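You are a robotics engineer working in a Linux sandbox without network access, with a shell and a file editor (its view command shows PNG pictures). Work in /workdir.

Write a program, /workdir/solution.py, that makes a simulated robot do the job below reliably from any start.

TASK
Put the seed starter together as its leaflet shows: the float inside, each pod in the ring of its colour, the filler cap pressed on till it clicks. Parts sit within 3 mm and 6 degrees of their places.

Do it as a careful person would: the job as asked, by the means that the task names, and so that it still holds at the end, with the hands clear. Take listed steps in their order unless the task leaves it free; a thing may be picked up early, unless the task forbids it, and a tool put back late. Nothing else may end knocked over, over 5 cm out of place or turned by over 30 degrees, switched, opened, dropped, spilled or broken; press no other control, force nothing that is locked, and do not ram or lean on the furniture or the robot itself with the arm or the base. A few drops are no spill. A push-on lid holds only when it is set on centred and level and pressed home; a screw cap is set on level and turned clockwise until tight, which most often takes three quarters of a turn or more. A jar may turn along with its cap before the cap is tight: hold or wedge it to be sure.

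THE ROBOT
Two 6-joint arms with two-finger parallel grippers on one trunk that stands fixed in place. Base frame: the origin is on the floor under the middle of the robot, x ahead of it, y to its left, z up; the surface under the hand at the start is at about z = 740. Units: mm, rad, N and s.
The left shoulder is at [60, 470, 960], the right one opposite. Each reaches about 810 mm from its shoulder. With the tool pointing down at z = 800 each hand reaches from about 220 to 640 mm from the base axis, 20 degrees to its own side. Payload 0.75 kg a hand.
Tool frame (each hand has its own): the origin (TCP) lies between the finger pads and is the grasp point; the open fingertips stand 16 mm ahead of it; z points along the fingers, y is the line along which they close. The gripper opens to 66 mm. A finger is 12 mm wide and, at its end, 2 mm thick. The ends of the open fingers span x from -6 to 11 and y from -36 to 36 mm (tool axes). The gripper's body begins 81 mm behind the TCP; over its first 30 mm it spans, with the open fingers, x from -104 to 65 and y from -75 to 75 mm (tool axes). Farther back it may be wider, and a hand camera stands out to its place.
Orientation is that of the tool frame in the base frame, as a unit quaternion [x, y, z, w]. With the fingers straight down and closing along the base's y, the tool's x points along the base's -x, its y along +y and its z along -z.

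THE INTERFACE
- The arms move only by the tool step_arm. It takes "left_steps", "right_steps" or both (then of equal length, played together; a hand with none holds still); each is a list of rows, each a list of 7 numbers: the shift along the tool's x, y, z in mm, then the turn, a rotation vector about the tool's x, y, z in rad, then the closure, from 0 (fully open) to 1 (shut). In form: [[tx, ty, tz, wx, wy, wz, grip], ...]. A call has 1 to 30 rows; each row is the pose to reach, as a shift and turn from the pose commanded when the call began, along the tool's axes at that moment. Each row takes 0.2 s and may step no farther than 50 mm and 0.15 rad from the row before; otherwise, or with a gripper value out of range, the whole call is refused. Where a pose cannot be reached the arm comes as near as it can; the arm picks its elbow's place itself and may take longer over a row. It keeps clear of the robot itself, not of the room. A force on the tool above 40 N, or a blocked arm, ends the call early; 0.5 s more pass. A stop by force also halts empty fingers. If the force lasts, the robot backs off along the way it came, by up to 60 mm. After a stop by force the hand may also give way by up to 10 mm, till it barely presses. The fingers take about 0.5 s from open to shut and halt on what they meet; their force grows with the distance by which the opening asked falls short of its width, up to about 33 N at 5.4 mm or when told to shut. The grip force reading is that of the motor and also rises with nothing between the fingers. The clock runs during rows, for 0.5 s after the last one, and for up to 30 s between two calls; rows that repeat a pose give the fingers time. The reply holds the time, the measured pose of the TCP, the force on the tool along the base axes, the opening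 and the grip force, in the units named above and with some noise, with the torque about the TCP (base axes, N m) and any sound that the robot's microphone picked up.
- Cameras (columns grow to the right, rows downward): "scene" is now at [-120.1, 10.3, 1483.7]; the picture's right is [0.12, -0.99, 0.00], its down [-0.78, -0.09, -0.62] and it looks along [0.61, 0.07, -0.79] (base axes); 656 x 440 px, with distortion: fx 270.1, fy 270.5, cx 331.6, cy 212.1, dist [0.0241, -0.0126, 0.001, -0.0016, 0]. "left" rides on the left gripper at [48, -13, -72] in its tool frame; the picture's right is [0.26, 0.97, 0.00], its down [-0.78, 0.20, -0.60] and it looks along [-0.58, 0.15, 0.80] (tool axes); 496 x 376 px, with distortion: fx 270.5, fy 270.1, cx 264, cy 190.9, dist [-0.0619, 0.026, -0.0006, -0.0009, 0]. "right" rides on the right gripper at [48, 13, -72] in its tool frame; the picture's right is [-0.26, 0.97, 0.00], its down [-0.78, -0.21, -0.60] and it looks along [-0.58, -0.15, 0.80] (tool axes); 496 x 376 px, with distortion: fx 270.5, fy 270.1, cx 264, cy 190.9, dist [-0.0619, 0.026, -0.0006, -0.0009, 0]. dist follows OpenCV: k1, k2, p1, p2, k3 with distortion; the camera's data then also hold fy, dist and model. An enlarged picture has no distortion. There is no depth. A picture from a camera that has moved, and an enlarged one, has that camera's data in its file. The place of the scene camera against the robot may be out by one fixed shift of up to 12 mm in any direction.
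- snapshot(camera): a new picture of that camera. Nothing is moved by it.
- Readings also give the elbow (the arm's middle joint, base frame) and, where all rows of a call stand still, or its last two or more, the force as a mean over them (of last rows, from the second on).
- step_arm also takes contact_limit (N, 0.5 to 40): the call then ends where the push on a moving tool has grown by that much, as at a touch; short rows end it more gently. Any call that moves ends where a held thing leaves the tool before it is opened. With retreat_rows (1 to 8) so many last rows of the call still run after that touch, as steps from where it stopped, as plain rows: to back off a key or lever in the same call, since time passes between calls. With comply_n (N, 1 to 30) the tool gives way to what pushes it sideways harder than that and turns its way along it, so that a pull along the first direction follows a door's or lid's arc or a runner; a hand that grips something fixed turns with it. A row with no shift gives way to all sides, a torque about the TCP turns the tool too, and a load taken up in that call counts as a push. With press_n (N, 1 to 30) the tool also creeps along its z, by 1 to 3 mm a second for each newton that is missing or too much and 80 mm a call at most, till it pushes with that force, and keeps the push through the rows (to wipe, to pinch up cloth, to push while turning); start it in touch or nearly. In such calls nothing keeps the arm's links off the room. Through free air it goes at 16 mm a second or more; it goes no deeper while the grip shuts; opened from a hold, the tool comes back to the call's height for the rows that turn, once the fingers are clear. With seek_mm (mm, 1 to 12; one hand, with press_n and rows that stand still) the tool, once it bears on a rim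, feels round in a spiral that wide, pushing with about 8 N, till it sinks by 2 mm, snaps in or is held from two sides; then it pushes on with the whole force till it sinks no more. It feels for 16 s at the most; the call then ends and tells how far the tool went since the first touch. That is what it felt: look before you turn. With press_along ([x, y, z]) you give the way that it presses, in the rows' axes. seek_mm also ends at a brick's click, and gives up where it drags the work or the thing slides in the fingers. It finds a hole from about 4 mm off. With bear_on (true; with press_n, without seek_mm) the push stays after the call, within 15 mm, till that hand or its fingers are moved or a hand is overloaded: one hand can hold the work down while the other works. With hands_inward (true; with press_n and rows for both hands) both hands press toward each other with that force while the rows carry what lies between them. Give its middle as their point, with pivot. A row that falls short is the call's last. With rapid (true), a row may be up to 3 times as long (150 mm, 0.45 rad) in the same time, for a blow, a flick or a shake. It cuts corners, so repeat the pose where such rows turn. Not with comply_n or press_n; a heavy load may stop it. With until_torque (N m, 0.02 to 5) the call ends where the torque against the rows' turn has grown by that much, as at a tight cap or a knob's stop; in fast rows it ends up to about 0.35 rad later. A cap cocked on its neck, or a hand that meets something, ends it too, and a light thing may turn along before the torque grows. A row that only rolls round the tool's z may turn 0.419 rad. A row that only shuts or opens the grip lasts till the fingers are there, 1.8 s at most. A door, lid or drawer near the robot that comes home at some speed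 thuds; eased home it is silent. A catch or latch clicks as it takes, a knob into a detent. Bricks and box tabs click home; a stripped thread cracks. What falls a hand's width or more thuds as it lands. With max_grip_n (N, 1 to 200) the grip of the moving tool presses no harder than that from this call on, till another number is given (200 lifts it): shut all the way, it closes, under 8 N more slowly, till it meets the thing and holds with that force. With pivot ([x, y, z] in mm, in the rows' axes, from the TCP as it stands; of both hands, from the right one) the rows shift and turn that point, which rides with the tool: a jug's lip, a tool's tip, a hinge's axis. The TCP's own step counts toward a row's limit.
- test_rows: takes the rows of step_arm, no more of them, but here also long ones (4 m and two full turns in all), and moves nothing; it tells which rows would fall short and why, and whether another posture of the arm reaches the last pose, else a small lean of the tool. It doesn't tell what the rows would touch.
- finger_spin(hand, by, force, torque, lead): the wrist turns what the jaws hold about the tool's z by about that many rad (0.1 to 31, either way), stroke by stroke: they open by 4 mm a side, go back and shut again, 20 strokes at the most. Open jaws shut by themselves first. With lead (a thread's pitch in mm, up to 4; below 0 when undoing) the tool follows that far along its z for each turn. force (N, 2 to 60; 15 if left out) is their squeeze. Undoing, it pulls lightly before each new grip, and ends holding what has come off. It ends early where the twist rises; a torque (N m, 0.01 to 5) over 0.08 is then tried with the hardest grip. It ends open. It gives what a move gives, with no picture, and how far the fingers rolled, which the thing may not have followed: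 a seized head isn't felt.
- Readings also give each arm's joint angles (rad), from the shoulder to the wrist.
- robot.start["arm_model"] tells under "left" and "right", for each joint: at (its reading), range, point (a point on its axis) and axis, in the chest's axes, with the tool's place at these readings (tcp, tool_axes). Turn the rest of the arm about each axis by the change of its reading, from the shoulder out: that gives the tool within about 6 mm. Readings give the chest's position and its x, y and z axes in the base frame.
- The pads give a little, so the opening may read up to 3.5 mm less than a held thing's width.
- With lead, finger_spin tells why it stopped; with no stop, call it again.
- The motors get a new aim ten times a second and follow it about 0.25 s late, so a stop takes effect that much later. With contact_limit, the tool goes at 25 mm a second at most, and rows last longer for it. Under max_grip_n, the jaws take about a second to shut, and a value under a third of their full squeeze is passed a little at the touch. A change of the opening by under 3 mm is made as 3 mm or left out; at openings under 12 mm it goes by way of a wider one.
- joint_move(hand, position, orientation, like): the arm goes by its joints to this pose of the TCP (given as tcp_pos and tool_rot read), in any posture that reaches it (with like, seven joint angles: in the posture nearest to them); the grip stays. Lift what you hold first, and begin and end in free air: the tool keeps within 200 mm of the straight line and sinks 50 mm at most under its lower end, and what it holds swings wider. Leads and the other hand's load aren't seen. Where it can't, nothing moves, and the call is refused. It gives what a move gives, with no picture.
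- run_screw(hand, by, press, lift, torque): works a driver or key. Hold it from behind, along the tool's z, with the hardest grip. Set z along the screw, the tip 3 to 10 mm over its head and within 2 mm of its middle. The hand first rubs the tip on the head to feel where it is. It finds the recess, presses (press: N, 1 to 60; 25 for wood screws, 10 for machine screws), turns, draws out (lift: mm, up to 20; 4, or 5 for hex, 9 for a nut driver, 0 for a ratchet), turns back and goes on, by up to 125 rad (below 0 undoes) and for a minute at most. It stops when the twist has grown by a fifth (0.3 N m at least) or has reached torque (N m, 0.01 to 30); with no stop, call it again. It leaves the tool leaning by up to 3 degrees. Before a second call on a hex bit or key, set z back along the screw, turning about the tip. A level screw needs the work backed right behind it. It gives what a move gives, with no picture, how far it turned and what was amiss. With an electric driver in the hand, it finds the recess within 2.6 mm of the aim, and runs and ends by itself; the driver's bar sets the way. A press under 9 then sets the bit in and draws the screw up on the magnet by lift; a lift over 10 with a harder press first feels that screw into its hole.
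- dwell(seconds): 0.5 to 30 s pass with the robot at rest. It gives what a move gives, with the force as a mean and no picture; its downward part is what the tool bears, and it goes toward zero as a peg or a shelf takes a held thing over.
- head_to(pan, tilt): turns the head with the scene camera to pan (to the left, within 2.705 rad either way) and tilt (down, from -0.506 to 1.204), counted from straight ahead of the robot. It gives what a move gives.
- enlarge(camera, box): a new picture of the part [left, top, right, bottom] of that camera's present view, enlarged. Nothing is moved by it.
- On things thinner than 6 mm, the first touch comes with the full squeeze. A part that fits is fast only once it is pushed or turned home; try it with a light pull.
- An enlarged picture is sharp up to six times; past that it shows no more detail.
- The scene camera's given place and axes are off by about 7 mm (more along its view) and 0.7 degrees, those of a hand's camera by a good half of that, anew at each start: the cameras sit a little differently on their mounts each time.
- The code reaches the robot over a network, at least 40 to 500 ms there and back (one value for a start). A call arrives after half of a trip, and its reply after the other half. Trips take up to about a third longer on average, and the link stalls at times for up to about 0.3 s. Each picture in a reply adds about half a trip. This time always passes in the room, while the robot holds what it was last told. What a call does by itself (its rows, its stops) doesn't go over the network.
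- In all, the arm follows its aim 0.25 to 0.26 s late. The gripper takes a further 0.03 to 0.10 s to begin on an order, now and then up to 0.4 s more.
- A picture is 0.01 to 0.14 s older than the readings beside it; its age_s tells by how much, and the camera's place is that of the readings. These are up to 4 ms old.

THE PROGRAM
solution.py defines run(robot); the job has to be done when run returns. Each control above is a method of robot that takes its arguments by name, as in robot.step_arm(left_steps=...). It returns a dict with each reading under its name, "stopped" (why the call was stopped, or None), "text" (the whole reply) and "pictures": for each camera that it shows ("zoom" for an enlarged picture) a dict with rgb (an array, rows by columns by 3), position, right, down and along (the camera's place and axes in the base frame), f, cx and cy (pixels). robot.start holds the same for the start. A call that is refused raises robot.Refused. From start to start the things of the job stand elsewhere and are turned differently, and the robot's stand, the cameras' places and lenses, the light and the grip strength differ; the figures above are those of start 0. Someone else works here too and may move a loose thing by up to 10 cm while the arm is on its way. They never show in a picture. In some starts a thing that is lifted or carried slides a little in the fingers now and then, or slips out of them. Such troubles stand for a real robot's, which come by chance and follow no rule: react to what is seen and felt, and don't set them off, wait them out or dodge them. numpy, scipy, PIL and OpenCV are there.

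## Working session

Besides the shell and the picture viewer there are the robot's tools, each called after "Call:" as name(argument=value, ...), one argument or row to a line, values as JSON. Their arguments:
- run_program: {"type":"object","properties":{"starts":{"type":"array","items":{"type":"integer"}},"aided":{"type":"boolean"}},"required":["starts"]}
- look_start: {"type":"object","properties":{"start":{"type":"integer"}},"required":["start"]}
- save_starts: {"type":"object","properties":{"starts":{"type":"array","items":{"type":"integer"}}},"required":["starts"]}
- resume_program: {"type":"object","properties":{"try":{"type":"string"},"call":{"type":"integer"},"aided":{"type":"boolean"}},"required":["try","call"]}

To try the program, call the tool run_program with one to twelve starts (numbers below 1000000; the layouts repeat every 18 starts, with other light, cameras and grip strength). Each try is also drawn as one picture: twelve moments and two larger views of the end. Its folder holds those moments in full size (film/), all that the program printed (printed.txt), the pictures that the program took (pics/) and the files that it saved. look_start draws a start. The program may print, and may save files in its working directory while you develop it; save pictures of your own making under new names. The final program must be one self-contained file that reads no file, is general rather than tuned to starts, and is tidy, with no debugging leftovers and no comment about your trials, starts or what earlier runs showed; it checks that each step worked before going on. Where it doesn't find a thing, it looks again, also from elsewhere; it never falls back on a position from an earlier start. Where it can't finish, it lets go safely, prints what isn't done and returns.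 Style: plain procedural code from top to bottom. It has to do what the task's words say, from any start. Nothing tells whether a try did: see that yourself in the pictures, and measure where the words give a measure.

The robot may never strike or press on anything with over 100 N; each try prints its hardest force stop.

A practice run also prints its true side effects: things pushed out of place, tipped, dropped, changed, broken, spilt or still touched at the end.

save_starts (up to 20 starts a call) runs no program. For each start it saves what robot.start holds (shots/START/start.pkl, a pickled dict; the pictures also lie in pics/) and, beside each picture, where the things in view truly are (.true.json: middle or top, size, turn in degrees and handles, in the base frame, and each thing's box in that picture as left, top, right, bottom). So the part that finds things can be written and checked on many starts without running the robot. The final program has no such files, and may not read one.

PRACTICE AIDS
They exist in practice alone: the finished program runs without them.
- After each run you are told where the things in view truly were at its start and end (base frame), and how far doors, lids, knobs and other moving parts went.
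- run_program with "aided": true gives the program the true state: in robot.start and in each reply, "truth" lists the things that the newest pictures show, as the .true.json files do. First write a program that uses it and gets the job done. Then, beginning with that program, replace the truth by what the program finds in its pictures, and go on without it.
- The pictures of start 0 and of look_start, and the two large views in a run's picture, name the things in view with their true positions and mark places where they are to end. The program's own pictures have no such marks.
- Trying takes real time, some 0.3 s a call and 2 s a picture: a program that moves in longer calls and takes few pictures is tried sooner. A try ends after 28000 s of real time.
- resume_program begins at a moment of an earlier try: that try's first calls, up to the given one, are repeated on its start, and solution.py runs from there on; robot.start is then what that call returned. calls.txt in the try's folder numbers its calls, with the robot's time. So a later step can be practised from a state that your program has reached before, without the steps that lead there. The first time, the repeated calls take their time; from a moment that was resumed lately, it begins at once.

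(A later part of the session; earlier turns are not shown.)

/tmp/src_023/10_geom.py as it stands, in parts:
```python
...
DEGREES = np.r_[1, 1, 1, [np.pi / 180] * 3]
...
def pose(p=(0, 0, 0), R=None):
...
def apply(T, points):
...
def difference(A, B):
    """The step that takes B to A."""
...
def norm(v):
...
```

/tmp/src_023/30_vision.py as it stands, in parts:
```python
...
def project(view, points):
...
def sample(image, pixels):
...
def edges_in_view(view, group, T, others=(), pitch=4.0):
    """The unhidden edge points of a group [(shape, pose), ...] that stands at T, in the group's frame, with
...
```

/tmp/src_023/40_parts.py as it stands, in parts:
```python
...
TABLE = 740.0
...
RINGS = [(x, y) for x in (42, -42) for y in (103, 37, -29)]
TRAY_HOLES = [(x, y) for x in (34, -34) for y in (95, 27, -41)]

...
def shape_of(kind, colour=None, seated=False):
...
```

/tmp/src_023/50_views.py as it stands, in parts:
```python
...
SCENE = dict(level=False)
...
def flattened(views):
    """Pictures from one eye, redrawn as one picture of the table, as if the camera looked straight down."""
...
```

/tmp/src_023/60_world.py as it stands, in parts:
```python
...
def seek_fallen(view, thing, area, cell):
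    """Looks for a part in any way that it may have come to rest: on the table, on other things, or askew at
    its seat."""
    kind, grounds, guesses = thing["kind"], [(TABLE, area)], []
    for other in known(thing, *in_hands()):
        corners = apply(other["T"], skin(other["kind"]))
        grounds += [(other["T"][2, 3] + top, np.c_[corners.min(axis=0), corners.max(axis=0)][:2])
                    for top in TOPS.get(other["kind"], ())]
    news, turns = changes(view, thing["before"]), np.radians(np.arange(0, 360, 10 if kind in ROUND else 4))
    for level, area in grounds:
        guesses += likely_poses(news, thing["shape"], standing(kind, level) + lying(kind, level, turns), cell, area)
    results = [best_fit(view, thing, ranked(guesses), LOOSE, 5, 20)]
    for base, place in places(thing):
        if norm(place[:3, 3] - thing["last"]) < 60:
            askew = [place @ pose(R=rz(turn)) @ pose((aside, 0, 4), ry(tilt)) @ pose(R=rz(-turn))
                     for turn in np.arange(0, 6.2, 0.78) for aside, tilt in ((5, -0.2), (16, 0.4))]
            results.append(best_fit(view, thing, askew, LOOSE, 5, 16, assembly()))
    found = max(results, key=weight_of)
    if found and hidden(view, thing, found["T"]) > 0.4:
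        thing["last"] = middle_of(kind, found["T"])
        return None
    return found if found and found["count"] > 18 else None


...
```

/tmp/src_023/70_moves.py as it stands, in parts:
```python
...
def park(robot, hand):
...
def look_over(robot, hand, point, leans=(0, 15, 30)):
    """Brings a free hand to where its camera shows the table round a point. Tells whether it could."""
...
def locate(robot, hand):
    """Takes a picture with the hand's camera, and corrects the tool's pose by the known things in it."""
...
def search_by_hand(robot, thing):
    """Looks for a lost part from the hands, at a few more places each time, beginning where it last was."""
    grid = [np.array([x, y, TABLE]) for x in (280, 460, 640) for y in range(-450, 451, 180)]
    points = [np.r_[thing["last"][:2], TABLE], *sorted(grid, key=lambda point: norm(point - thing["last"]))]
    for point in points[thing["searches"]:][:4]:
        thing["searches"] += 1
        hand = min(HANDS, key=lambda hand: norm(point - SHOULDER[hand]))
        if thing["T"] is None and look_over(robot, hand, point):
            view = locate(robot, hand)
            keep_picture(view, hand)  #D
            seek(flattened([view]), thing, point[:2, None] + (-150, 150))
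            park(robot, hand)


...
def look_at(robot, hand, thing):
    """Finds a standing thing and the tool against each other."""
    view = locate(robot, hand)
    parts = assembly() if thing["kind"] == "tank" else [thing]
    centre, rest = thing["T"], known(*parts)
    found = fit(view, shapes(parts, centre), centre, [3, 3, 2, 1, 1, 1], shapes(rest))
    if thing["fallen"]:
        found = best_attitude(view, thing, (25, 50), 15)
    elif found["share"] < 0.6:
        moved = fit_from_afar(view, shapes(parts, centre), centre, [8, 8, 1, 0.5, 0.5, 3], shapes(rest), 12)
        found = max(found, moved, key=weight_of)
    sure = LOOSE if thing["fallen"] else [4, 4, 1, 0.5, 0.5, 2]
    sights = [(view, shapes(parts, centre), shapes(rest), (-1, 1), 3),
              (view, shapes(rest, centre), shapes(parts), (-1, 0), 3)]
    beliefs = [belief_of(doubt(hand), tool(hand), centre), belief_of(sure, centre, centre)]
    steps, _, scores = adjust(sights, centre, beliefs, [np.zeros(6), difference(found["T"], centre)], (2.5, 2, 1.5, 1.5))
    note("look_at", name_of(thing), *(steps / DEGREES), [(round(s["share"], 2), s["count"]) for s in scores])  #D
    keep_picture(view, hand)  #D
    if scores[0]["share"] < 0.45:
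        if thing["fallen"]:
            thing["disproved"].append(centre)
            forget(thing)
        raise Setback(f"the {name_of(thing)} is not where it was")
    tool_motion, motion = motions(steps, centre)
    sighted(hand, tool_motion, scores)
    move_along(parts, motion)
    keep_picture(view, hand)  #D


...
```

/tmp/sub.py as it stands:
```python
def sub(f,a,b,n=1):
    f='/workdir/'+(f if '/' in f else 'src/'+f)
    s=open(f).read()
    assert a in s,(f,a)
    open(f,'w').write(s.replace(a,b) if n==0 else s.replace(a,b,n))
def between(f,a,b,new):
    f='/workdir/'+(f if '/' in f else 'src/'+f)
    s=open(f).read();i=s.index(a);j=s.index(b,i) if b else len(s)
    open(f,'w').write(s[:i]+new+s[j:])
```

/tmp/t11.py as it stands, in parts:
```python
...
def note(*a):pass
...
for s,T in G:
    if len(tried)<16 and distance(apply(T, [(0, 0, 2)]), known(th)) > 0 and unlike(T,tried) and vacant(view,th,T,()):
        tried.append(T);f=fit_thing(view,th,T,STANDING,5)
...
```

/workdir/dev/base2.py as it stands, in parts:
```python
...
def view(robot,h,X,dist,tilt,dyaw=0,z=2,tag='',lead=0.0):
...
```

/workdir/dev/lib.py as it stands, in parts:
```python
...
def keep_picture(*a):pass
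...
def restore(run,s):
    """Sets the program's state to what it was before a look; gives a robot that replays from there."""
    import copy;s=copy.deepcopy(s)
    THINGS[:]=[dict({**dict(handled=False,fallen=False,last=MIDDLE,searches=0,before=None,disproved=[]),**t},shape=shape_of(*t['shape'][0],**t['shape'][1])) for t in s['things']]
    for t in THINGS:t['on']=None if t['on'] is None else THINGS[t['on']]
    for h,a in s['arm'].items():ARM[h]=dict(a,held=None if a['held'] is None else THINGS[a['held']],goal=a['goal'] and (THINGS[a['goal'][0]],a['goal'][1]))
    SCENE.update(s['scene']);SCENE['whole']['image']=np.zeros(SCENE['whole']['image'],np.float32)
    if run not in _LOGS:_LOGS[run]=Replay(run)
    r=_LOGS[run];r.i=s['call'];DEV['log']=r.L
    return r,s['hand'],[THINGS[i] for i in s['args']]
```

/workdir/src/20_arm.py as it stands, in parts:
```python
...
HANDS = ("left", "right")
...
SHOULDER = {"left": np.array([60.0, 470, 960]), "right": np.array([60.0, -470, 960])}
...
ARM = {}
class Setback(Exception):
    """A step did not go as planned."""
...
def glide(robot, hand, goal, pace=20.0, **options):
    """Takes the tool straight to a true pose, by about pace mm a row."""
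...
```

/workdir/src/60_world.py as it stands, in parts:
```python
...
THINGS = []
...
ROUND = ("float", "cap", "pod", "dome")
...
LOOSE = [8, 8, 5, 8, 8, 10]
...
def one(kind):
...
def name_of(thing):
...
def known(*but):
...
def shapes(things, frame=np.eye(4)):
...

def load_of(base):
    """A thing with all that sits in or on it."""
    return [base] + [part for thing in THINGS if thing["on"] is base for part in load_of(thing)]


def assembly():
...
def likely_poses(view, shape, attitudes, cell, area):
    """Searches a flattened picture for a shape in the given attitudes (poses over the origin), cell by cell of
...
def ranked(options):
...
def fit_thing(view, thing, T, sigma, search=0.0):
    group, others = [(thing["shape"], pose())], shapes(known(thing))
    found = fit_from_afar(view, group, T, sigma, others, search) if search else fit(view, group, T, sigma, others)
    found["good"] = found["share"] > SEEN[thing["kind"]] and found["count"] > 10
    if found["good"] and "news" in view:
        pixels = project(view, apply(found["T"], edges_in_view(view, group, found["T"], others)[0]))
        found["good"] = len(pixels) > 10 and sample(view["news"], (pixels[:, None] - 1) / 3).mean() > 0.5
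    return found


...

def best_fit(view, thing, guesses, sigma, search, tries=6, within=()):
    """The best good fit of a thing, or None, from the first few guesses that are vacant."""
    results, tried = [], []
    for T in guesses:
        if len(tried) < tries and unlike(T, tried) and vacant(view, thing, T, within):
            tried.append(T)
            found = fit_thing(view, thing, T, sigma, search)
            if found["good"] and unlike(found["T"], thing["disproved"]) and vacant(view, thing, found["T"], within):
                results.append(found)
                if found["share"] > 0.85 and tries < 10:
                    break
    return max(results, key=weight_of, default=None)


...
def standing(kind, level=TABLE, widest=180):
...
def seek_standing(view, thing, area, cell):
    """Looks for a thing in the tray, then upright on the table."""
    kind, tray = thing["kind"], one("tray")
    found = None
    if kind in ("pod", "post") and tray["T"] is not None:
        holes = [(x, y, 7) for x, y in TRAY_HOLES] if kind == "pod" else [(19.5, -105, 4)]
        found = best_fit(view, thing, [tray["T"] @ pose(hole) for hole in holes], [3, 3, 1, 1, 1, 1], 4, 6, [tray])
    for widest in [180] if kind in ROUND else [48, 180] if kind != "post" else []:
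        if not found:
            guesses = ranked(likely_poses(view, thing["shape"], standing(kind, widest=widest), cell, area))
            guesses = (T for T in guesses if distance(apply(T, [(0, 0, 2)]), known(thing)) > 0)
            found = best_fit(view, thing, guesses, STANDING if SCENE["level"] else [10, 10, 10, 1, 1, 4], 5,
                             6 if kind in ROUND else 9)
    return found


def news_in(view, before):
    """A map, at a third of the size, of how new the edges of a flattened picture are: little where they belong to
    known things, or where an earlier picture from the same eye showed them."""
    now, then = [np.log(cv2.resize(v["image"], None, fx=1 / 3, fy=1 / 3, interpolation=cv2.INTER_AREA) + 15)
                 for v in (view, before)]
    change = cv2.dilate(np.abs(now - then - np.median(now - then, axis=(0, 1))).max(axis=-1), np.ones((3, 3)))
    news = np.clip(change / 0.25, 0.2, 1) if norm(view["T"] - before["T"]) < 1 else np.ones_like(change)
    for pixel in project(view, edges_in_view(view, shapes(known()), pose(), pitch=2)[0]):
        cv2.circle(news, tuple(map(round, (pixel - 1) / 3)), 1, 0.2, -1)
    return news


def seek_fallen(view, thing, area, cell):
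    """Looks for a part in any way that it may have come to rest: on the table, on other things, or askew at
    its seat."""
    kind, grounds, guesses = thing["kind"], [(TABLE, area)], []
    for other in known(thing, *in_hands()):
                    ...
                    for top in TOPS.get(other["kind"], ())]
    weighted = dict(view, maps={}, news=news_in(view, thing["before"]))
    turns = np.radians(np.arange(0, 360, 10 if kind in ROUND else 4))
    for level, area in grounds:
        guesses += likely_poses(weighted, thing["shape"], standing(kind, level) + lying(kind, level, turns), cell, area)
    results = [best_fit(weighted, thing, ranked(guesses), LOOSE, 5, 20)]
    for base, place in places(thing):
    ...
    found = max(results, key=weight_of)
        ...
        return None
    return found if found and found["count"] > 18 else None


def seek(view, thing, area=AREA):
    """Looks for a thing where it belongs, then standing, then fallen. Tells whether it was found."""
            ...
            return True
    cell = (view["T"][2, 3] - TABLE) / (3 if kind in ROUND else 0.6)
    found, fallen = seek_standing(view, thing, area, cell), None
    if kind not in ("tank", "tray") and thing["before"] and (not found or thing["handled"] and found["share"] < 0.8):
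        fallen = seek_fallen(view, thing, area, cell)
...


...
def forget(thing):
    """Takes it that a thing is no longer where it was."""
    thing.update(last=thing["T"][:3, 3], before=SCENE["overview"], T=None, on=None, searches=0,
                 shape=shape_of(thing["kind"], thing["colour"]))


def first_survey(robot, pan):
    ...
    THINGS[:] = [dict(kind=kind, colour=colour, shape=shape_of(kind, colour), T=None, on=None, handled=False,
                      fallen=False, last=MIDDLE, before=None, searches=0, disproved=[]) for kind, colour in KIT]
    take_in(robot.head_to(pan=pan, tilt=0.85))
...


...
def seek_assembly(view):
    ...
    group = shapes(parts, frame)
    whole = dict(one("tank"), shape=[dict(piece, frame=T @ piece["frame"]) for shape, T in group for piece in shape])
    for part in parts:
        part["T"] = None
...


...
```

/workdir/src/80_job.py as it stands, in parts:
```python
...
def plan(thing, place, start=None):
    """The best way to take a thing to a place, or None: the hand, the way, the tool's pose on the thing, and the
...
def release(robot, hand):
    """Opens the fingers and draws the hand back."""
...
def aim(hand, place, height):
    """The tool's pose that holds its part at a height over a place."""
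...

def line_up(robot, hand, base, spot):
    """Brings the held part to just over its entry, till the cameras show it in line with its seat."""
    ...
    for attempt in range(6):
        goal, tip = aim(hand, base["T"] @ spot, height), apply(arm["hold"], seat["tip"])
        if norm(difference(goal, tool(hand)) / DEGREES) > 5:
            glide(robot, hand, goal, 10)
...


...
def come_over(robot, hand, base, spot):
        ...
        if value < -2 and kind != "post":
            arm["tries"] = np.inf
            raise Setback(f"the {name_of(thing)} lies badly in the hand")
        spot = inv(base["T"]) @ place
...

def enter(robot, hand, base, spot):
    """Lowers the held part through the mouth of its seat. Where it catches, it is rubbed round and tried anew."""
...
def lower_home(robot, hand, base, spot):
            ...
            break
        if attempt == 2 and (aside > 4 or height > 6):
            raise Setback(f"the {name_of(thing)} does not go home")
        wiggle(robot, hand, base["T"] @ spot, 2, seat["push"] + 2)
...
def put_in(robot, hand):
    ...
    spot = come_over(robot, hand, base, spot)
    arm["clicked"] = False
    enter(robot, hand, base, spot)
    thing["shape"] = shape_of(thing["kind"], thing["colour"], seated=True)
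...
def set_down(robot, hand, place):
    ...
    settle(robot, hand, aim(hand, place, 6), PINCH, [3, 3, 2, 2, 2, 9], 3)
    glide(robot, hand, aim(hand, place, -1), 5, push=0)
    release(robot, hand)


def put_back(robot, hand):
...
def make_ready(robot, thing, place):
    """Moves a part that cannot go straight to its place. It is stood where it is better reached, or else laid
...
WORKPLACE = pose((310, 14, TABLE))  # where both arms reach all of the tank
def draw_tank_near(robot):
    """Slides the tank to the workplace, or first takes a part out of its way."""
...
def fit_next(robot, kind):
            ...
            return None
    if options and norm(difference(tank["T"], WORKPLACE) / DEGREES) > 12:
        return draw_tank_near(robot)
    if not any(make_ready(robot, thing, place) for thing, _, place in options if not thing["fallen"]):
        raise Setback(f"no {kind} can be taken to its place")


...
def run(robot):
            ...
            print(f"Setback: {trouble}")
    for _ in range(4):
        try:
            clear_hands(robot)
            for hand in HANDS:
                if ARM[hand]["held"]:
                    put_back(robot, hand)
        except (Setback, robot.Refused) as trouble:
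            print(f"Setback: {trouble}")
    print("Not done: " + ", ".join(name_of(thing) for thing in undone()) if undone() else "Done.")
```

```bash
cd /workdir; grep -h "found tray" runs/022_start4[12]/notes.txt; diff <(sed -n '/^def likely_poses/,/^def /p' /tmp/src_022/60_world.py) <(sed -n '/^def likely_poses/,/^def /p' src/60_world.py) | head -70
```

```text
[20 15s] found tray [630.5 -312.6 740.4] 1.70 0.94 79 0.59
[20 16s] found tray [637.4 -275.9 740.4] -0.52 0.95 79 0.61
1,2c1,3
< def likely_poses(view, shape, attitudes, cell, area=((200, 760), (-520, 560))):
<     """Searches an overview for a shape in the given attitudes (poses over the origin). Best first."""
---
> def likely_poses(view, shape, attitudes, cell, area):
>     """Searches a flattened picture for a shape in the given attitudes (poses over the origin), cell by cell of
>     an area. Gives (score, pose) for each likely pose."""
32,33c33,35
<                 found.append((score[row, column], shifted(T, np.r_[reach[::-1] - (row, column), 0] / scale)))
<     return [T for _, T in sorted(found, key=lambda pair: -pair[0])]
---
>                 found.append((score[row, column] * len(spots) ** 0.5,
>                               shifted(T, np.r_[reach[::-1] - (row, column), 0] / scale)))
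>     return found
36c38
< def fit_thing(view, thing, T, sigma, search=0.0, **options):
---
> def ranked(options):
```

View /workdir/pics/a.png

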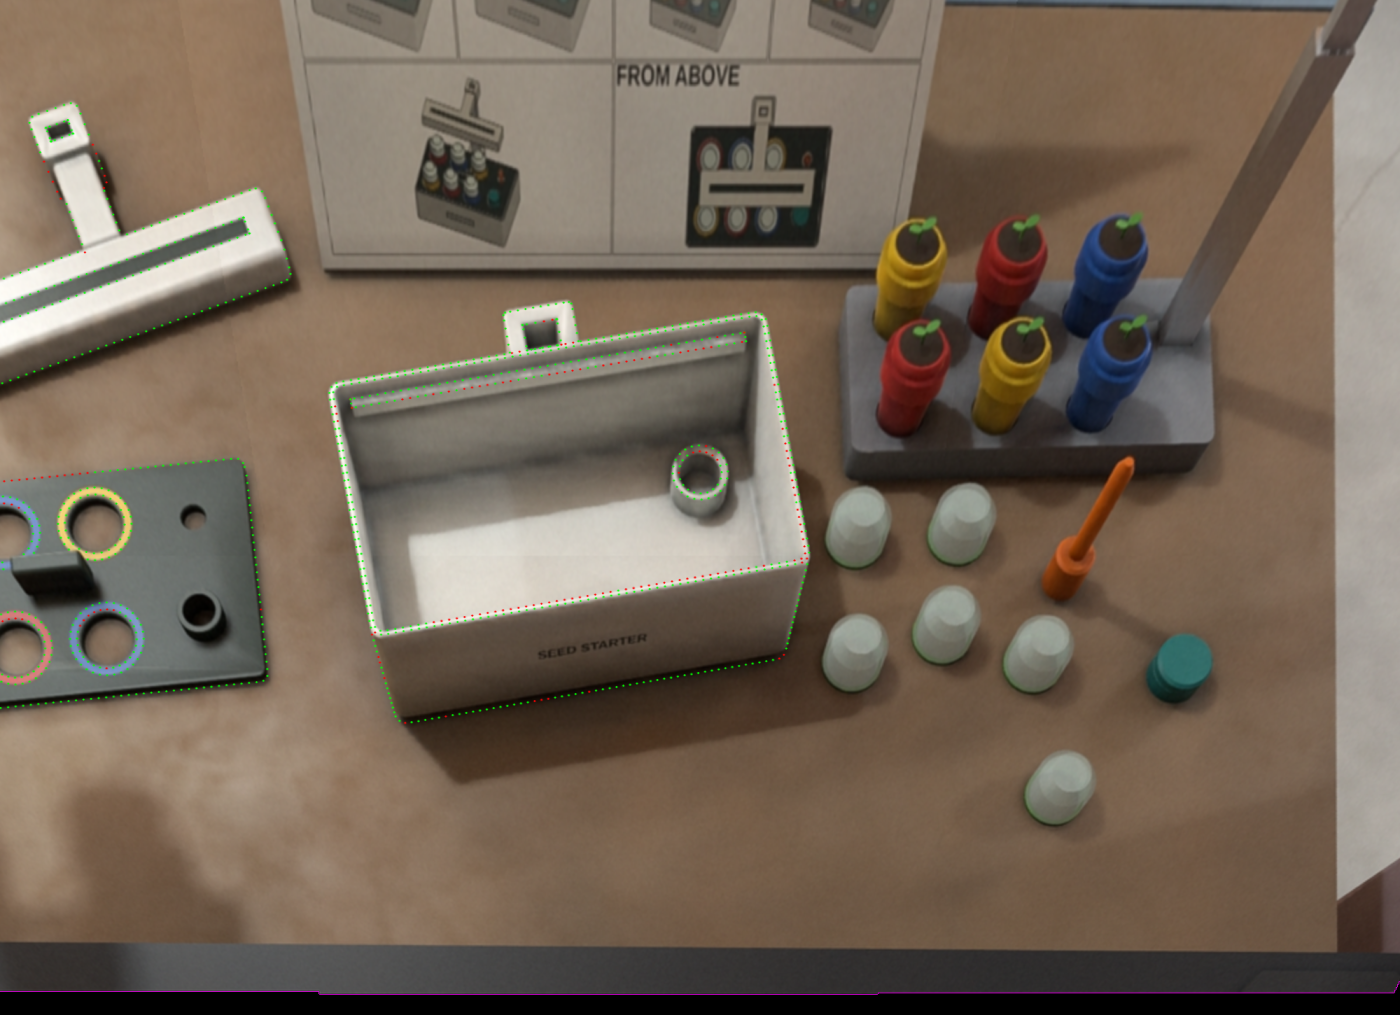

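```bash
cd /workdir; sed -n '/^def best_fit/,/^def read_rings/p;/^def seek(/,/^def move_along/p' /tmp/src_022/60_world.py; grep -n "^KIT" -A2 /tmp/src_022/60_world.py; grep -n "tray" /tmp/src_022/40_parts.py
```

```text
def seek(view, thing):
    """Looks for a thing where it belongs, then in the tray, then anywhere on the table."""
    kind, tray = thing["kind"], one("tray")
    for base, place in places(thing) if thing["handled"] else []:
        if claim(view, thing, [place], [1.5, 1.5, 1, 1, 1, 1], 0, within=assembly()):
            thing["on"] = base
            return True
    if kind in ("pod", "post") and tray["T"] is not None:
        holes = [(x, y, 7) for x, y in TRAY_HOLES] if kind == "pod" else [(19.5, -105, 4)]
        if claim(view, thing, [tray["T"] @ pose(hole) for hole in holes], [3, 3, 1, 1, 1, 1], 4, 6, [tray]):
            return True
    for widest in (48, 180)[:1 if kind in ROUND else 2] if kind != "post" else []:
        guesses = likely_poses(view, thing["shape"], upright(kind, widest=widest), 240 if kind in ROUND else 1200)
        if claim(view, thing, guesses, STANDING if SCENE["level"] else [10, 10, 10, 1, 1, 4], 5, 6 if kind in ROUND else 20):
            return True
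    return False


def first_survey(robot):
    """Finds the tank and the deck, levels the scene camera by them, and then finds the rest."""
    THINGS[:] = [dict(kind=kind, colour=colour, shape=shape_of(kind, colour), T=None, on=None, handled=False)
                 for kind, colour in KIT]
    SCENE["level"] = False
    view = overview(robot)
    standing = [thing for thing in (one("tank"), one("deck")) if seek(view, thing) and not thing["on"]]
    eye = view["T"]
    level_scene(robot, standing)
    SCENE["level"] = True
    view["T"] = SCENE["fix"] @ eye
    if one("deck")["T"] is not None:
        read_rings(view)
    for thing in THINGS:
        if thing["T"] is None:
            seek(view, thing)
    return view



def move_along(things, motion):
5:KIT = [("tank", None), ("deck", None), ("tray", None), ("post", None), ("lamp", None), ("float", None), ("cap", None),
6-       *[("pod", colour) for colour in COLOURS * 2], *[("dome", None)] * 6]
7-ROUND = ("float", "cap", "pod", "dome")
41:    if kind == "tray":
67:    "tray": [(0, 0, 60, 130, 10, 0, 24)],
```

```bash
cd /workdir; python3 - <<'E'
exec(open('/tmp/sub.py').read())
sub('60_world.py','''    if found["good"] and "news" in view:
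        pixels = project(view, apply(found["T"], edges_in_view(view, group, found["T"], others)[0]))
        found["good"] = len(pixels) > 10 and sample(view["news"], (pixels[:, None] - 1) / 3).mean() > 0.5
''','''    if found["good"] and "news" in view:
        pixels = project(view, apply(found["T"], edges_in_view(view, group, found["T"], others)[0]))
        found["news"] = sample(view["news"], (pixels[:, None] - 1) / 3).mean() if len(pixels) else 0
        found["strength"] *= found["news"]
''')
between('60_world.py','def news_in(','def seek_fallen','''def with_news(view, before):
    """A flattened picture with a map, at a third of its size, of how new its edges are: little where they belong to
    known things, or where an earlier picture from the same eye showed them."""
    now, then = [np.log(cv2.resize(v["image"], None, fx=1 / 3, fy=1 / 3, interpolation=cv2.INTER_AREA) + 15)
                 for v in (view, before or view)]
    change = cv2.dilate(np.abs(now - then - np.median(now - then, axis=(0, 1))).max(axis=-1), np.ones((3, 3)))
    news = np.clip(change / 0.25, 0.2, 1) if before and norm(view["T"] - before["T"]) < 1 else np.ones_like(change)
    for pixel in project(view, edges_in_view(view, shapes(known()), pose(), pitch=2)[0]):
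        cv2.circle(news, tuple(map(round, (pixel - 1) / 3)), 1, 0.2, -1)
    return dict(view, maps={}, news=news)


''')
sub('60_world.py','''    weighted = dict(view, maps={}, news=news_in(view, thing["before"]))
''','')
sub('60_world.py','likely_poses(weighted,','likely_poses(view,')
sub('60_world.py','best_fit(weighted,','best_fit(view,')
sub('60_world.py','''    return found if found and found["count"] > 18 else None''','''    note("fallen?", found and (found["T"][:3, 3], found["share"], found["count"], found["news"]))  #D
    return found if found and found["count"] > 18 and found["news"] > 0.45 else None''')
sub('60_world.py','''    cell = (view["T"][2, 3] - TABLE) / (3 if kind in ROUND else 0.6)
''','''    view, cell = with_news(view, thing["before"]), (view["T"][2, 3] - TABLE) / (3 if kind in ROUND else 0.6)
''')
sub('60_world.py','''def load_of(base):''','''def joined(group):
    """One shape of several."""
    return [dict(piece, frame=T @ piece["frame"]) for shape, T in group for piece in shape]


def load_of(base):''')
sub('60_world.py','''    whole = dict(one("tank"), shape=[dict(piece, frame=T @ piece["frame"]) for shape, T in group for piece in shape])
''','''    whole = dict(one("tank"), shape=joined(group), before=SCENE["overview"])
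''')
sub('40_parts.py','''TRAY_HOLES = [(x, y) for x in (34, -34) for y in (95, 27, -41)]''','''TRAY_HOLES = dict(pod=[(x, y, 7) for x in (34, -34) for y in (95, 27, -41)], post=[(19.5, -105, 4)])''')
sub('60_world.py','''    if kind in ("pod", "post") and tray["T"] is not None:
        holes = [(x, y, 7) for x, y in TRAY_HOLES] if kind == "pod" else [(19.5, -105, 4)]
        found = best_fit(view, thing, [tray["T"] @ pose(hole) for hole in holes], [3, 3, 1, 1, 1, 1], 4, 6, [tray])
''','''    if kind in TRAY_HOLES and tray["T"] is not None:
        holes = [tray["T"] @ pose(hole) for hole in TRAY_HOLES[kind]]
        found = best_fit(view, thing, holes, [3, 3, 1, 1, 1, 1], 4, 6, [tray])
''')
sub('60_world.py','''            guesses = ranked(likely_poses(view, thing["shape"], standing(kind, widest=widest), cell, area))
''','''            guesses = ranked(likely_poses(view, looks, standing(kind, widest=widest), cell, area))
''')
sub('60_world.py','''    """Looks for a thing in the tray, then upright on the table."""
    kind, tray = thing["kind"], one("tray")
    found = None
''','''    """Looks for a thing in the tray, then upright on the table. A full tray is known by its pods."""
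    kind, tray, looks, found = thing["kind"], one("tray"), thing["shape"], None
    if kind == "tray" and not any(pod["handled"] for pod in THINGS if pod["kind"] == "pod"):
        looks = looks + joined([(shape_of("pod", "any"), pose(hole)) for hole in TRAY_HOLES["pod"]])
''')
E
sed -i 's/^G=sorted(likely_poses(view,th\[.shape.\]/view=with_news(view,None);G=sorted(likely_poses(view,th["shape"]+joined([(shape_of("pod", "any"), pose(hole)) for hole in TRAY_HOLES["pod"]])/; s/len(tried)<16/len(tried)<8/' /tmp/t11.py;  python3 /tmp/t11.py 023_start42; python3 /tmp/t11.py 023_start41
```

```text
7.35 [ 644. -281.  740.] 0 [ 637. -276.  740.] 0.92 77 5.4
5.59 [ 602. -275.  740.] 0 [ 606. -276.  740.] 0.77 67 4.06
5.37 [ 619. -272.  740.] 0 [ 615. -276.  741.] 0.8 67 3.91
5.09 [ 608. -242.  740.] 0 [ 607. -250.  740.] 0.56 41 2.72
4.96 [ 647. -213.  740.] 0 [ 648. -214.  740.] 0.36 25 1.34
4.67 [ 611. -312.  740.] 0 [ 607. -307.  740.] 0.45 38 2.34
4.44 [ 718. -281.  740.] 0 [ 725. -279.  740.] 0.42 33 2.13
4.3 [ 642. -351.  740.] -3 [ 637. -362.  740.] 0.47 38 2.8
6.92 [ 628. -309.  740.] 3 [ 630. -313.  740.] 0.94 78 5.33
5.8 [ 439. -267.  740.] -9 [ 434. -273.  740.] 0.3 39 1.5
5.32 [ 625. -242.  740.] 3 [ 628. -238.  740.] 0.62 42 2.99
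5.15 [ 625. -379.  740.] 0 [ 633. -376.  740.] 0.48 39 2.78
5.04 [ 448. -205.  740.] -3 [ 457. -210.  740.] 0.29 37 1.45
4.84 [ 597. -303.  740.] 0 [ 604. -313.  740.] 0.71 60 3.71
4.82 [ 597. -236.  740.] 3 [ 598. -240.  740.] 0.54 39 2.83
4.51 [ 529. -225.  740.] -18 [ 535. -230.  740.] 0.5 40 2.31
```

```bash
cd /workdir; python3 - <<'E'
exec(open('/tmp/sub.py').read())
sub('70_moves.py','''    if scores[0]["share"] < 0.45:
        if thing["fallen"]:
            thing["disproved"].append(centre)
            forget(thing)
        raise Setback(f"the {name_of(thing)} is not where it was")
''','''    if scores[0]["share"] < 0.45:
        thing["misses"] += 1
        if thing["kind"] != "tank" and (thing["fallen"] or thing["misses"] > 1):
            disprove(thing)
        raise Setback(f"the {name_of(thing)} is not where it was")
''')
sub('60_world.py','''def first_survey(''','''def disprove(thing):
    """Takes it that a thing was seen wrongly, so that it is not found in the same pose again for a while."""
    thing.update(disproved=[*thing["disproved"][-2:], thing["T"]], T=None, misses=0)


def first_survey(''')
sub('60_world.py','''searches=0, disproved=[])''','''searches=0, misses=0, disproved=[])''')
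sub('60_world.py','''T=None, on=None, searches=0,
''','''T=None, on=None, searches=0, disproved=[],
''')
sub('70_moves.py','''    for point in points[thing["searches"]:][:4]:
        thing["searches"] += 1
        hand = min(HANDS, key=lambda hand: norm(point - SHOULDER[hand]))
        if thing["T"] is None and look_over(robot, hand, point):
            view = locate(robot, hand)
            keep_picture(view, hand)  #D
            seek(flattened([view]), thing, point[:2, None] + (-150, 150))
            park(robot, hand)
''','''    for _ in range(4):
        point = points[thing["searches"] % len(points)]
        thing["searches"] += 1
        hand = min(HANDS, key=lambda hand: norm(point - SHOULDER[hand]))
        if look_over(robot, hand, point):
            view = locate(robot, hand)
            keep_picture(view, hand)  #D
            park(robot, hand)
            if seek(flattened([view]), thing, point[:2, None] + (-150, 150)):
                return
    thing["disproved"] = thing["disproved"][1:]
''')
sub('80_job.py','''    glide(robot, hand, aim(hand, place, -1), 5, push=0)
    release(robot, hand)
''','''    glide(robot, hand, aim(hand, place, -1), 5, push=0)
    ARM[hand]["held"]["T"] = place
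    release(robot, hand)
''')
sub('80_job.py','''def line_up(robot''','''def check_swing(hand):
    """Gives up a hold in which a part has swung too far, so that it is taken anew."""
    arm = ARM[hand]
    swing = norm(difference(arm["hold"], arm["carried"])[3:])
    if arm["held"]["kind"] != "post" and swing > np.radians(7):
        arm["goal"] = None
        raise Setback(f"the {name_of(arm['held'])} has swung in the fingers")


def line_up(robot''')
sub('80_job.py','''        goal, tip = aim(hand, base["T"] @ spot, height), apply(arm["hold"], seat["tip"])
''','''        check_swing(hand)
        goal, tip = aim(hand, base["T"] @ spot, height), apply(arm["hold"], seat["tip"])
''')
sub('80_job.py','''            arm["tries"] = np.inf
''','''            arm["goal"] = None
''')
sub('80_job.py','''    arm["clicked"] = False
    enter(''','''    arm.update(clicked=False, carried=arm["hold"])
    enter(''')
sub('80_job.py','''            break
        if attempt == 2 and (aside''','''            break
        check_swing(hand)
        if attempt == 2 and (aside''')
sub('80_job.py','''    if options and norm(difference(tank["T"], WORKPLACE) / DEGREES) > 12:
        return draw_tank_near(robot)
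    if not any(make_ready(robot, thing, place) for thing, _, place in options if not thing["fallen"]):
        raise Setback(f"no {kind} can be taken to its place")
''','''    if options and norm(difference(tank["T"], WORKPLACE) / DEGREES) > 12 and plan(tank, WORKPLACE):
        return draw_tank_near(robot)
    if not any(make_ready(robot, thing, place) for thing, _, place in options if not thing["fallen"]):
        for thing in known(*assembly()):
            if thing["kind"] == kind:
                disprove(thing)
        raise Setback(f"no {kind} can be taken to its place")
''')
E
sed -i 's/searches=0,before=None,disproved=\[\])/searches=0,misses=0,before=None,disproved=[])/' dev/lib.py
grep -n "cap" runs/023_start45/notes.txt | head -12 | cut -c1-200; python3 dev/resurvey.py 022_start42 999 | cut -c1-200 | tail; grep -n "state" runs/022_start42/notes.txt | tail -8
```

```text
13:[20 15s] found cap [451.8 -432.6 739.8] [0.0 -0.0 1.0] 0.01 0.80 25 0.53 False
172:[168 290s] ===== cap
173:[168 290s] plan cap [452.0 -432.6 739.6] [285.5 -84.4 822.9] 9.60 right 0 0.00
176:[170 298s] look_at cap [3.7 1.5 -1.1 0.1 -0.3 -0.0] [-7.7 -3.1 0.2 0.0 -0.0 -0.0] ((0.08 12) (0.00 0))
177:[170 298s] SETBACK the cap is not where it was
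179:[177 304s] lost cap 0.00
180:[177 304s] found cap [400.6 -456.5 739.8] [0.0 -0.0 1.0] 0.01 0.84 27 0.57 False
182:[177 304s] ===== cap
183:[177 304s] plan cap [400.6 -456.5 739.8] [285.5 -84.4 823.0] 9.59 right 0 0.00
186:[179 313s] look_at cap [0.3 -0.1 -0.0 -0.1 -0.2 -0.0] [0.1 -0.0 0.0 0.1 0.1 0.0] ((0.87 136) (0.00 0))
188:[181 315s] look_at cap [0.0 -0.0 -0.0 -0.0 -0.0 0.0] [-0.0 -0.0 0.0 0.0 0.0 -0.0] ((0.90 175) (0.00 0))
191:[183 317s] look_at cap [-0.0 -0.0 0.0 -0.0 0.1 0.0] [0.0 -0.0 -0.0 0.0 -0.1 -0.0] ((0.86 201) (0.00 0))
assembly [-2.58  0.21 -0.13 -0.   -0.13 -0.4 ] 0.57 0.59 1.06 True
took 1.62563157081604
[('tank', True), ('tray', True)]
484:[413 622s] state 413
529:[452 680s] state 452
570:[487 736s] state 487
609:[520 788s] state 520
648:[553 836s] state 553
689:[588 886s] state 588
748:[634 963s] state 634
802:[678 1033s] state 678
```

```bash
cd /workdir; for c in 520 553 588 634; do echo == $c; python3 dev/resurvey.py 022_start42 $c | cut -c1-200 | tail -6; done; grep -n "lost\|SETBACK" runs/021_start27/notes.txt | cut -c1-120 | head
```

```text
== 520
lost from its seat dome 0.21
fallen? (array([370.22, 136.44, 840.24]), np.float64(0.7124260373675497), 28, np.float32(0.2))
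took 4.107607126235962
[('tank', True), ('tray', True), ('post', True), ('lamp', True), ('dome', True), ('dome', True), ('dome', False)]
== 553
lost from its seat dome 0.18
fallen? (array([370.98, 136.02, 838.69]), np.float64(0.9215270089251654), 25, np.float32(0.19999997))
took 4.351468563079834
[('tank', True), ('tray', True), ('post', True), ('lamp', True), ('dome', True), ('dome', False)]
== 588
lost from its seat dome 0.18
fallen? (array([366.78, 136.69, 841.2 ]), np.float64(0.6916954644024371), 27, np.float32(0.20450044))
found dome [454.04 154.83 740.01] [-0. -0.  1.] -0.0 0.78 13 0.08 False
took 4.013880014419556
[('tank', True), ('tray', True), ('post', True), ('lamp', True), ('dome', True)]
== 634
lost from its seat dome 0.18
found dome [453.26 154.2  740.  ] [-0. -0.  1.] -0.0 0.8 14 0.12 False
took 1.1860041618347168
[('tank', True), ('tray', True), ('lamp', True), ('dome', True)]
128:[112 159s] SETBACK the left arm was stopped: stopped in row 4 (left hand): the held thing left the tool; the command
285:[240 308s] SETBACK the right arm was stopped: stopped in row 6 (right hand): the held thing left the tool; the comma
387:[326 423s] SETBACK the fingers missed the blue pod
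391:[334 430s] lost tray 0.51
392:[334 430s] lost yellow pod 0.03
393:[334 430s] lost blue pod 0.04
394:[334 430s] lost blue pod 0.02
451:[376 492s] lost tray 0.58
452:[376 492s] lost yellow pod 0.07
453:[376 492s] lost blue pod 0.00
```

```bash
cd /workdir; python3 - <<'E'
exec(open('/tmp/sub.py').read())
sub('60_world.py','''    results = [best_fit(view, thing, ranked(guesses), LOOSE, 5, 20)]
''','''    found = best_fit(view, thing, ranked(guesses), LOOSE, 5, 20)
    results = [found if found and found["news"] > 0.45 else None]
''')
sub('60_world.py',''' and found["count"] > 18 and found["news"] > 0.45 else''',''' and found["count"] > 18 else''')
sub('60_world.py','''    if kind not in ("tank", "tray") and thing["before"] and (not found or thing["handled"] and found["share"] < 0.8):''',
'''    doubtful = not found or thing["handled"] and (found["share"] < 0.8 or found["count"] < 20)
    if doubtful and thing["before"] and kind not in ("tank", "tray"):''')
E
for c in 452 487 634; do echo == $c; python3 dev/resurvey.py 022_start42 $c | cut -c1-200 | tail -6; done; grep -n "state" runs/021_start27/notes.txt | sed -n 5,10p;  sed -n 375,396p runs/021_start27/notes.txt | cut -c1-200
```

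```text
== 452
took 0.9015319347381592
[('tank', True), ('tray', True), ('post', True), ('lamp', True), ('dome', True), ('dome', True), ('dome', True), ('dome', True)]
== 487
lost from its seat dome 0.18
fallen? (array([371.23, 136.31, 838.69]), np.float64(0.7857142857142856), 22, np.float32(0.8058676))
found dome [371.23 136.31 838.69] [0.52 0.07 0.85] 58.46 0.79 22 0.33 True
took 4.36851692199707
[('tank', True), ('tray', True), ('post', True), ('lamp', True), ('dome', True), ('dome', True), ('dome', True), ('dome', True)]
== 634
lost from its seat dome 0.18
fallen? (array([369.82, 135.29, 838.74]), np.float64(0.90845409567867), 25, np.float32(0.35085556))
found dome [369.82 135.29 838.74] [0.52 0.09 0.85] 60.32 0.91 25 0.17 True
took 4.385437250137329
[('tank', True), ('tray', True), ('lamp', True), ('dome', True)]
189:[163 216s] state 163
268:[229 287s] state 229
289:[249 313s] state 249
329:[281 354s] state 281
367:[312 399s] state 312
399:[334 430s] state 334
[316 408s]   settle [-1.5 5.8 -1.0 0.6 0.6 0.8]
[317 411s]   settle [0.6 3.9 2.7 0.5 -0.2 1.0]
[318 412s]   settle [0.3 -2.2 0.6 -0.4 0.3 0.4]
[320 413s] locate 8 [1.7 0.5] [-1.5 2.3 -4.8 0.8 0.1 -0.2] 0.42 277
[320 413s] look_at blue pod [0.5 0.1 0.2 0.3 -0.0 -0.0] [2.1 15.3 0.3 -0.0 -0.1 0.0] ((0.74 160) (0.48 201))
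[320 413s]   settle [-0.6 20.7 0.3 -0.4 0.1 0.6]
[321 416s]   settle [-1.6 3.9 1.3 -0.2 -0.1 1.0]
[322 417s]   settle [-1.4 -3.7 -0.2 -0.7 0.5 0.1]
[323 417s]   settle [1.9 1.7 0.5 -0.5 0.0 -0.7]
[324 418s]   settle [1.1 2.2 0.5 -0.6 -0.1 -0.1]
[325 419s]   settle [-1.7 0.2 -1.3 -1.2 0.6 0.1]
[326 423s] shut blue pod 0.00 13.80
[326 423s] SETBACK the fingers missed the blue pod
[327 424s] travel right [460.0 -481.9 1047.5] height 1143.33 spare -3.21 (-7 255)
[334 430s] assembly [0.0 0.0 0.0 -0.0 -0.0 -0.0] 0.80 0.80 False
[334 430s]   seated ((deck 0.99 221) (cap 1.00 42) (pod 0.96 24) (pod 1.00 24) (post 0.07 141) (float 1.00 17))
[334 430s] lost tray 0.51
[334 430s] lost yellow pod 0.03
[334 430s] lost blue pod 0.04
[334 430s] lost blue pod 0.02
[334 430s] found tray [613.0 -275.5 740.6] 2.32 0.95 83 0.69
[334 430s] found yellow pod [644.4 -179.8 746.9] 2.32 0.88 45 0.61
```

```bash
cd /workdir; wc -l src/*.py dev/*; cat dev/build.sh; cat dev/hooks.py; cat dev/brief.sh
```

```text
    83 src/10_geom.py
   228 src/20_arm.py
   353 src/30_vision.py
   100 src/40_parts.py
   125 src/50_views.py
   421 src/60_world.py
   287 src/70_moves.py
   521 src/80_job.py
    56 dev/base.py
    23 dev/base2.py
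    21 dev/brief.sh
     5 dev/build.sh
    21 dev/e1.py
    40 dev/e2.py
    22 dev/e3.py
    40 dev/e4.py
     6 dev/e5.py
    15 dev/firsts.py
    15 dev/holds.py
   123 dev/hooks.py
    23 dev/kin.py
   105 dev/lib.py
    11 dev/mont.py
    23 dev/relook.py
     6 dev/resume.py
    19 dev/resurvey.py
     8 dev/show.py
    33 dev/util.py
    16 dev/zoomshow.py
  2749 total
#!/bin/bash
# build.sh [python line]  -> development build ; build.sh final -> clean build
cd /workdir
if [ "$1" = final ]; then cat src/*.py | grep -v '#D$' > solution.py; else (cat src/*.py dev/hooks.py; echo "$1") > solution.py; fi
python3 -m py_compile solution.py && rm -rf __pycache__


# ---- development hooks
import pickle, time, traceback
np.set_printoptions(suppress=True, precision=2, linewidth=220)
DEV = dict(log=[], clock=0.0, t0=time.time(), n=0)


def short(x):
    if isinstance(x, (float, np.floating)):
        return f"{x:.2f}"
    if isinstance(x, np.ndarray):
        return "[" + " ".join(f"{v:.1f}" for v in x.ravel()) + "]"
    if isinstance(x, (list, tuple)):
        return "(" + " ".join(str(short(v)) for v in x) + ")"
    return x


def note(*a):
    print(f"[{len(DEV['log'])} {DEV['clock']:.0f}s]", *[short(x) for x in a], flush=True, file=DEV["file"])


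def keep_picture(view, hand=None):
    """Remembers the state beside a picture, so that it can be drawn afterwards."""
    call = max(k for k, (n, a, r) in enumerate(DEV["log"]) if a.get("camera") == (hand or "scene"))
    DEV["views"][call] = dict(T=tool(hand) @ ARM[hand]["mount"] if hand else view["T"], hand=hand,
                              things=[(t["kind"], t["colour"], t["T"].copy(), t["shape"]) for t in known()],
                              arm={h: dict(ARM[h], held=bool(ARM[h]["held"]), goal=None, backdrop=0) for h in HANDS})


class Logged:
    def __init__(self, robot):
        self.robot, self.start, self.Refused = robot, robot.start, robot.Refused

    def __getattr__(self, name):
        def call(**k):
            r = getattr(self.robot, name)(**k)
            DEV["clock"] = r.get("clock", DEV["clock"])
            DEV["log"].append((name, k, dict(r, pictures={c: {a: b for a, b in p.items() if a != "rgb"} for c, p in r["pictures"].items()})))
            if name not in ("snapshot", "enlarge"):
                ex = [x for x in r["text"].split("\n") if not x.startswith(("clock", "left_", "right_", "chest", "head", "left joints", "right joints", "stops so"))]
                if ex or r["stopped"]:
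                    note("!!", name, r["stopped"], ex)
            return r
        return call


_undone = undone


def undone():
    limit = DEV.get("limit", {})
    return [t for t in _undone() if sum(1 for o in THINGS if o["kind"] == t["kind"] and o["on"]) < limit.get(t["kind"], 9)]


_survey = survey


def survey(robot, *a, **k):
    result = _survey(robot, *a, **k)
    DEV.setdefault("states", {})[DEV.get("base", 0) + len(DEV["log"])] = pickle.dumps(dict(
        things=[dict(t, shape=None) for t in THINGS if 0] or [(t["kind"], t["colour"], t["T"], [o is t["on"] for o in THINGS],
                 {a: b for a, b in t.items() if a not in ("kind", "colour", "T", "on", "shape", "before")} | dict(before=None)) for t in THINGS],
        arm={h: dict(ARM[h], backdrop=0, held=None, goal=None) for h in HANDS},
        scene=dict(SCENE, overview=None, whole=dict(SCENE["whole"], image=SCENE["whole"]["image"].shape, maps={}))))
    note("state", DEV.get("base", 0) + len(DEV["log"]))
    return result


def resume(base, text):
    import base64
    global begin, first_survey
    state = pickle.loads(base64.b64decode(text))
    DEV["base"] = base

    def begin(robot):
        ARM.update(state["arm"])
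        SCENE.update(state["scene"])
        SCENE["whole"]["image"] = np.zeros(SCENE["whole"]["image"], np.float32)
        take_in(robot.start)

    def first_survey(robot):
        THINGS[:] = [dict(rest, kind=k, colour=c, T=T, on=None, shape=shape_of(k, c, any(on))) for k, c, T, on, rest in state["things"]]
        for t, s in zip(THINGS, state["things"]):
            t["on"] = THINGS[s[3].index(True)] if any(s[3]) else None


_shape_of = shape_of


def shape_of(*a, **k):
    shape = _shape_of(*a, **k)
    shape[0]["args"] = a, k
    return shape


def _remember(name):
    plain = globals()[name]

    def wrapped(robot, hand, *things):
        index = lambda t: next((i for i, o in enumerate(THINGS) if o is t), None)
        DEV.setdefault("looks", []).append(pickle.dumps(dict(name=name, call=len(DEV["log"]), hand=hand, args=[index(t) for t in things],
            things=[dict(t, before=None, shape=t["shape"][0]["args"], on=index(t["on"])) for t in THINGS],
            arm={h: dict(ARM[h], backdrop=0, held=index(ARM[h]["held"]), goal=ARM[h].get("goal") and (index(ARM[h]["goal"][0]), ARM[h]["goal"][1])) for h in HANDS},
            scene=dict(SCENE, overview=None, whole=dict(SCENE["whole"], image=SCENE["whole"]["image"].shape, maps={})))))
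        return plain(robot, hand, *things)
    globals()[name] = wrapped


_remember("observe"), _remember("look_at")
_run = run


def run(robot):
    DEV.update(log=[], views={}, t0=time.time(), file=open("notes.txt", "w") if not DEV.get("replay") else None)
    c0 = time.process_time()
    try:
        _run(Logged(robot))
    except Exception:
        print(traceback.format_exc())
    note("real", time.time() - DEV["t0"], "cpu", time.process_time() - c0)
    DEV.get("replay") or pickle.dump((dict(robot.start, pictures={}), DEV["log"]), open("log.pkl", "wb"))
    DEV.get("replay") or pickle.dump(dict(DEV["views"], moves=DEV.get("moves"), states=DEV.get("states"), looks=DEV.get("looks")), open("views.pkl", "wb"))
#!/bin/bash
# brief.sh RUN : one line per part
for d in /workdir/runs/$1*; do echo "== $(basename $d)"; python3 - $d/notes.txt <<'PY'
import sys,re
out=[];cur=None
for l in open(sys.argv[1]):
    m=re.match(r'\[(\d+) (\d+)s\] (.*)',l)
    if not m:continue
    n,t,r=m.groups();w=r.split()
    if w[0]=='=====':cur=[f'{w[1]}@{n}'];out.append(cur)
    elif cur is None:continue
    elif w[0]=='lined':cur.append('l')
    elif w[0]=='wiggled':cur.append('W')
    elif w[0]=='seen':cur.append('s')
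    elif w[0]=='press':cur.append('p')
    elif w[0]=='left':cur.append('(%.1f %.1f %.1f)'%tuple(map(float,w[1:4])))
    elif w[0] in('SETBACK','!!','lost','turned'):cur.append(f'\n   [{n}] {r[:200]}\n   ')
    elif w[0]=='real':cur.append(f'\n{t}s {r}')
print(' | '.join(c[0]+' '+''.join(c[1:]) for c in out))
PY
done
```

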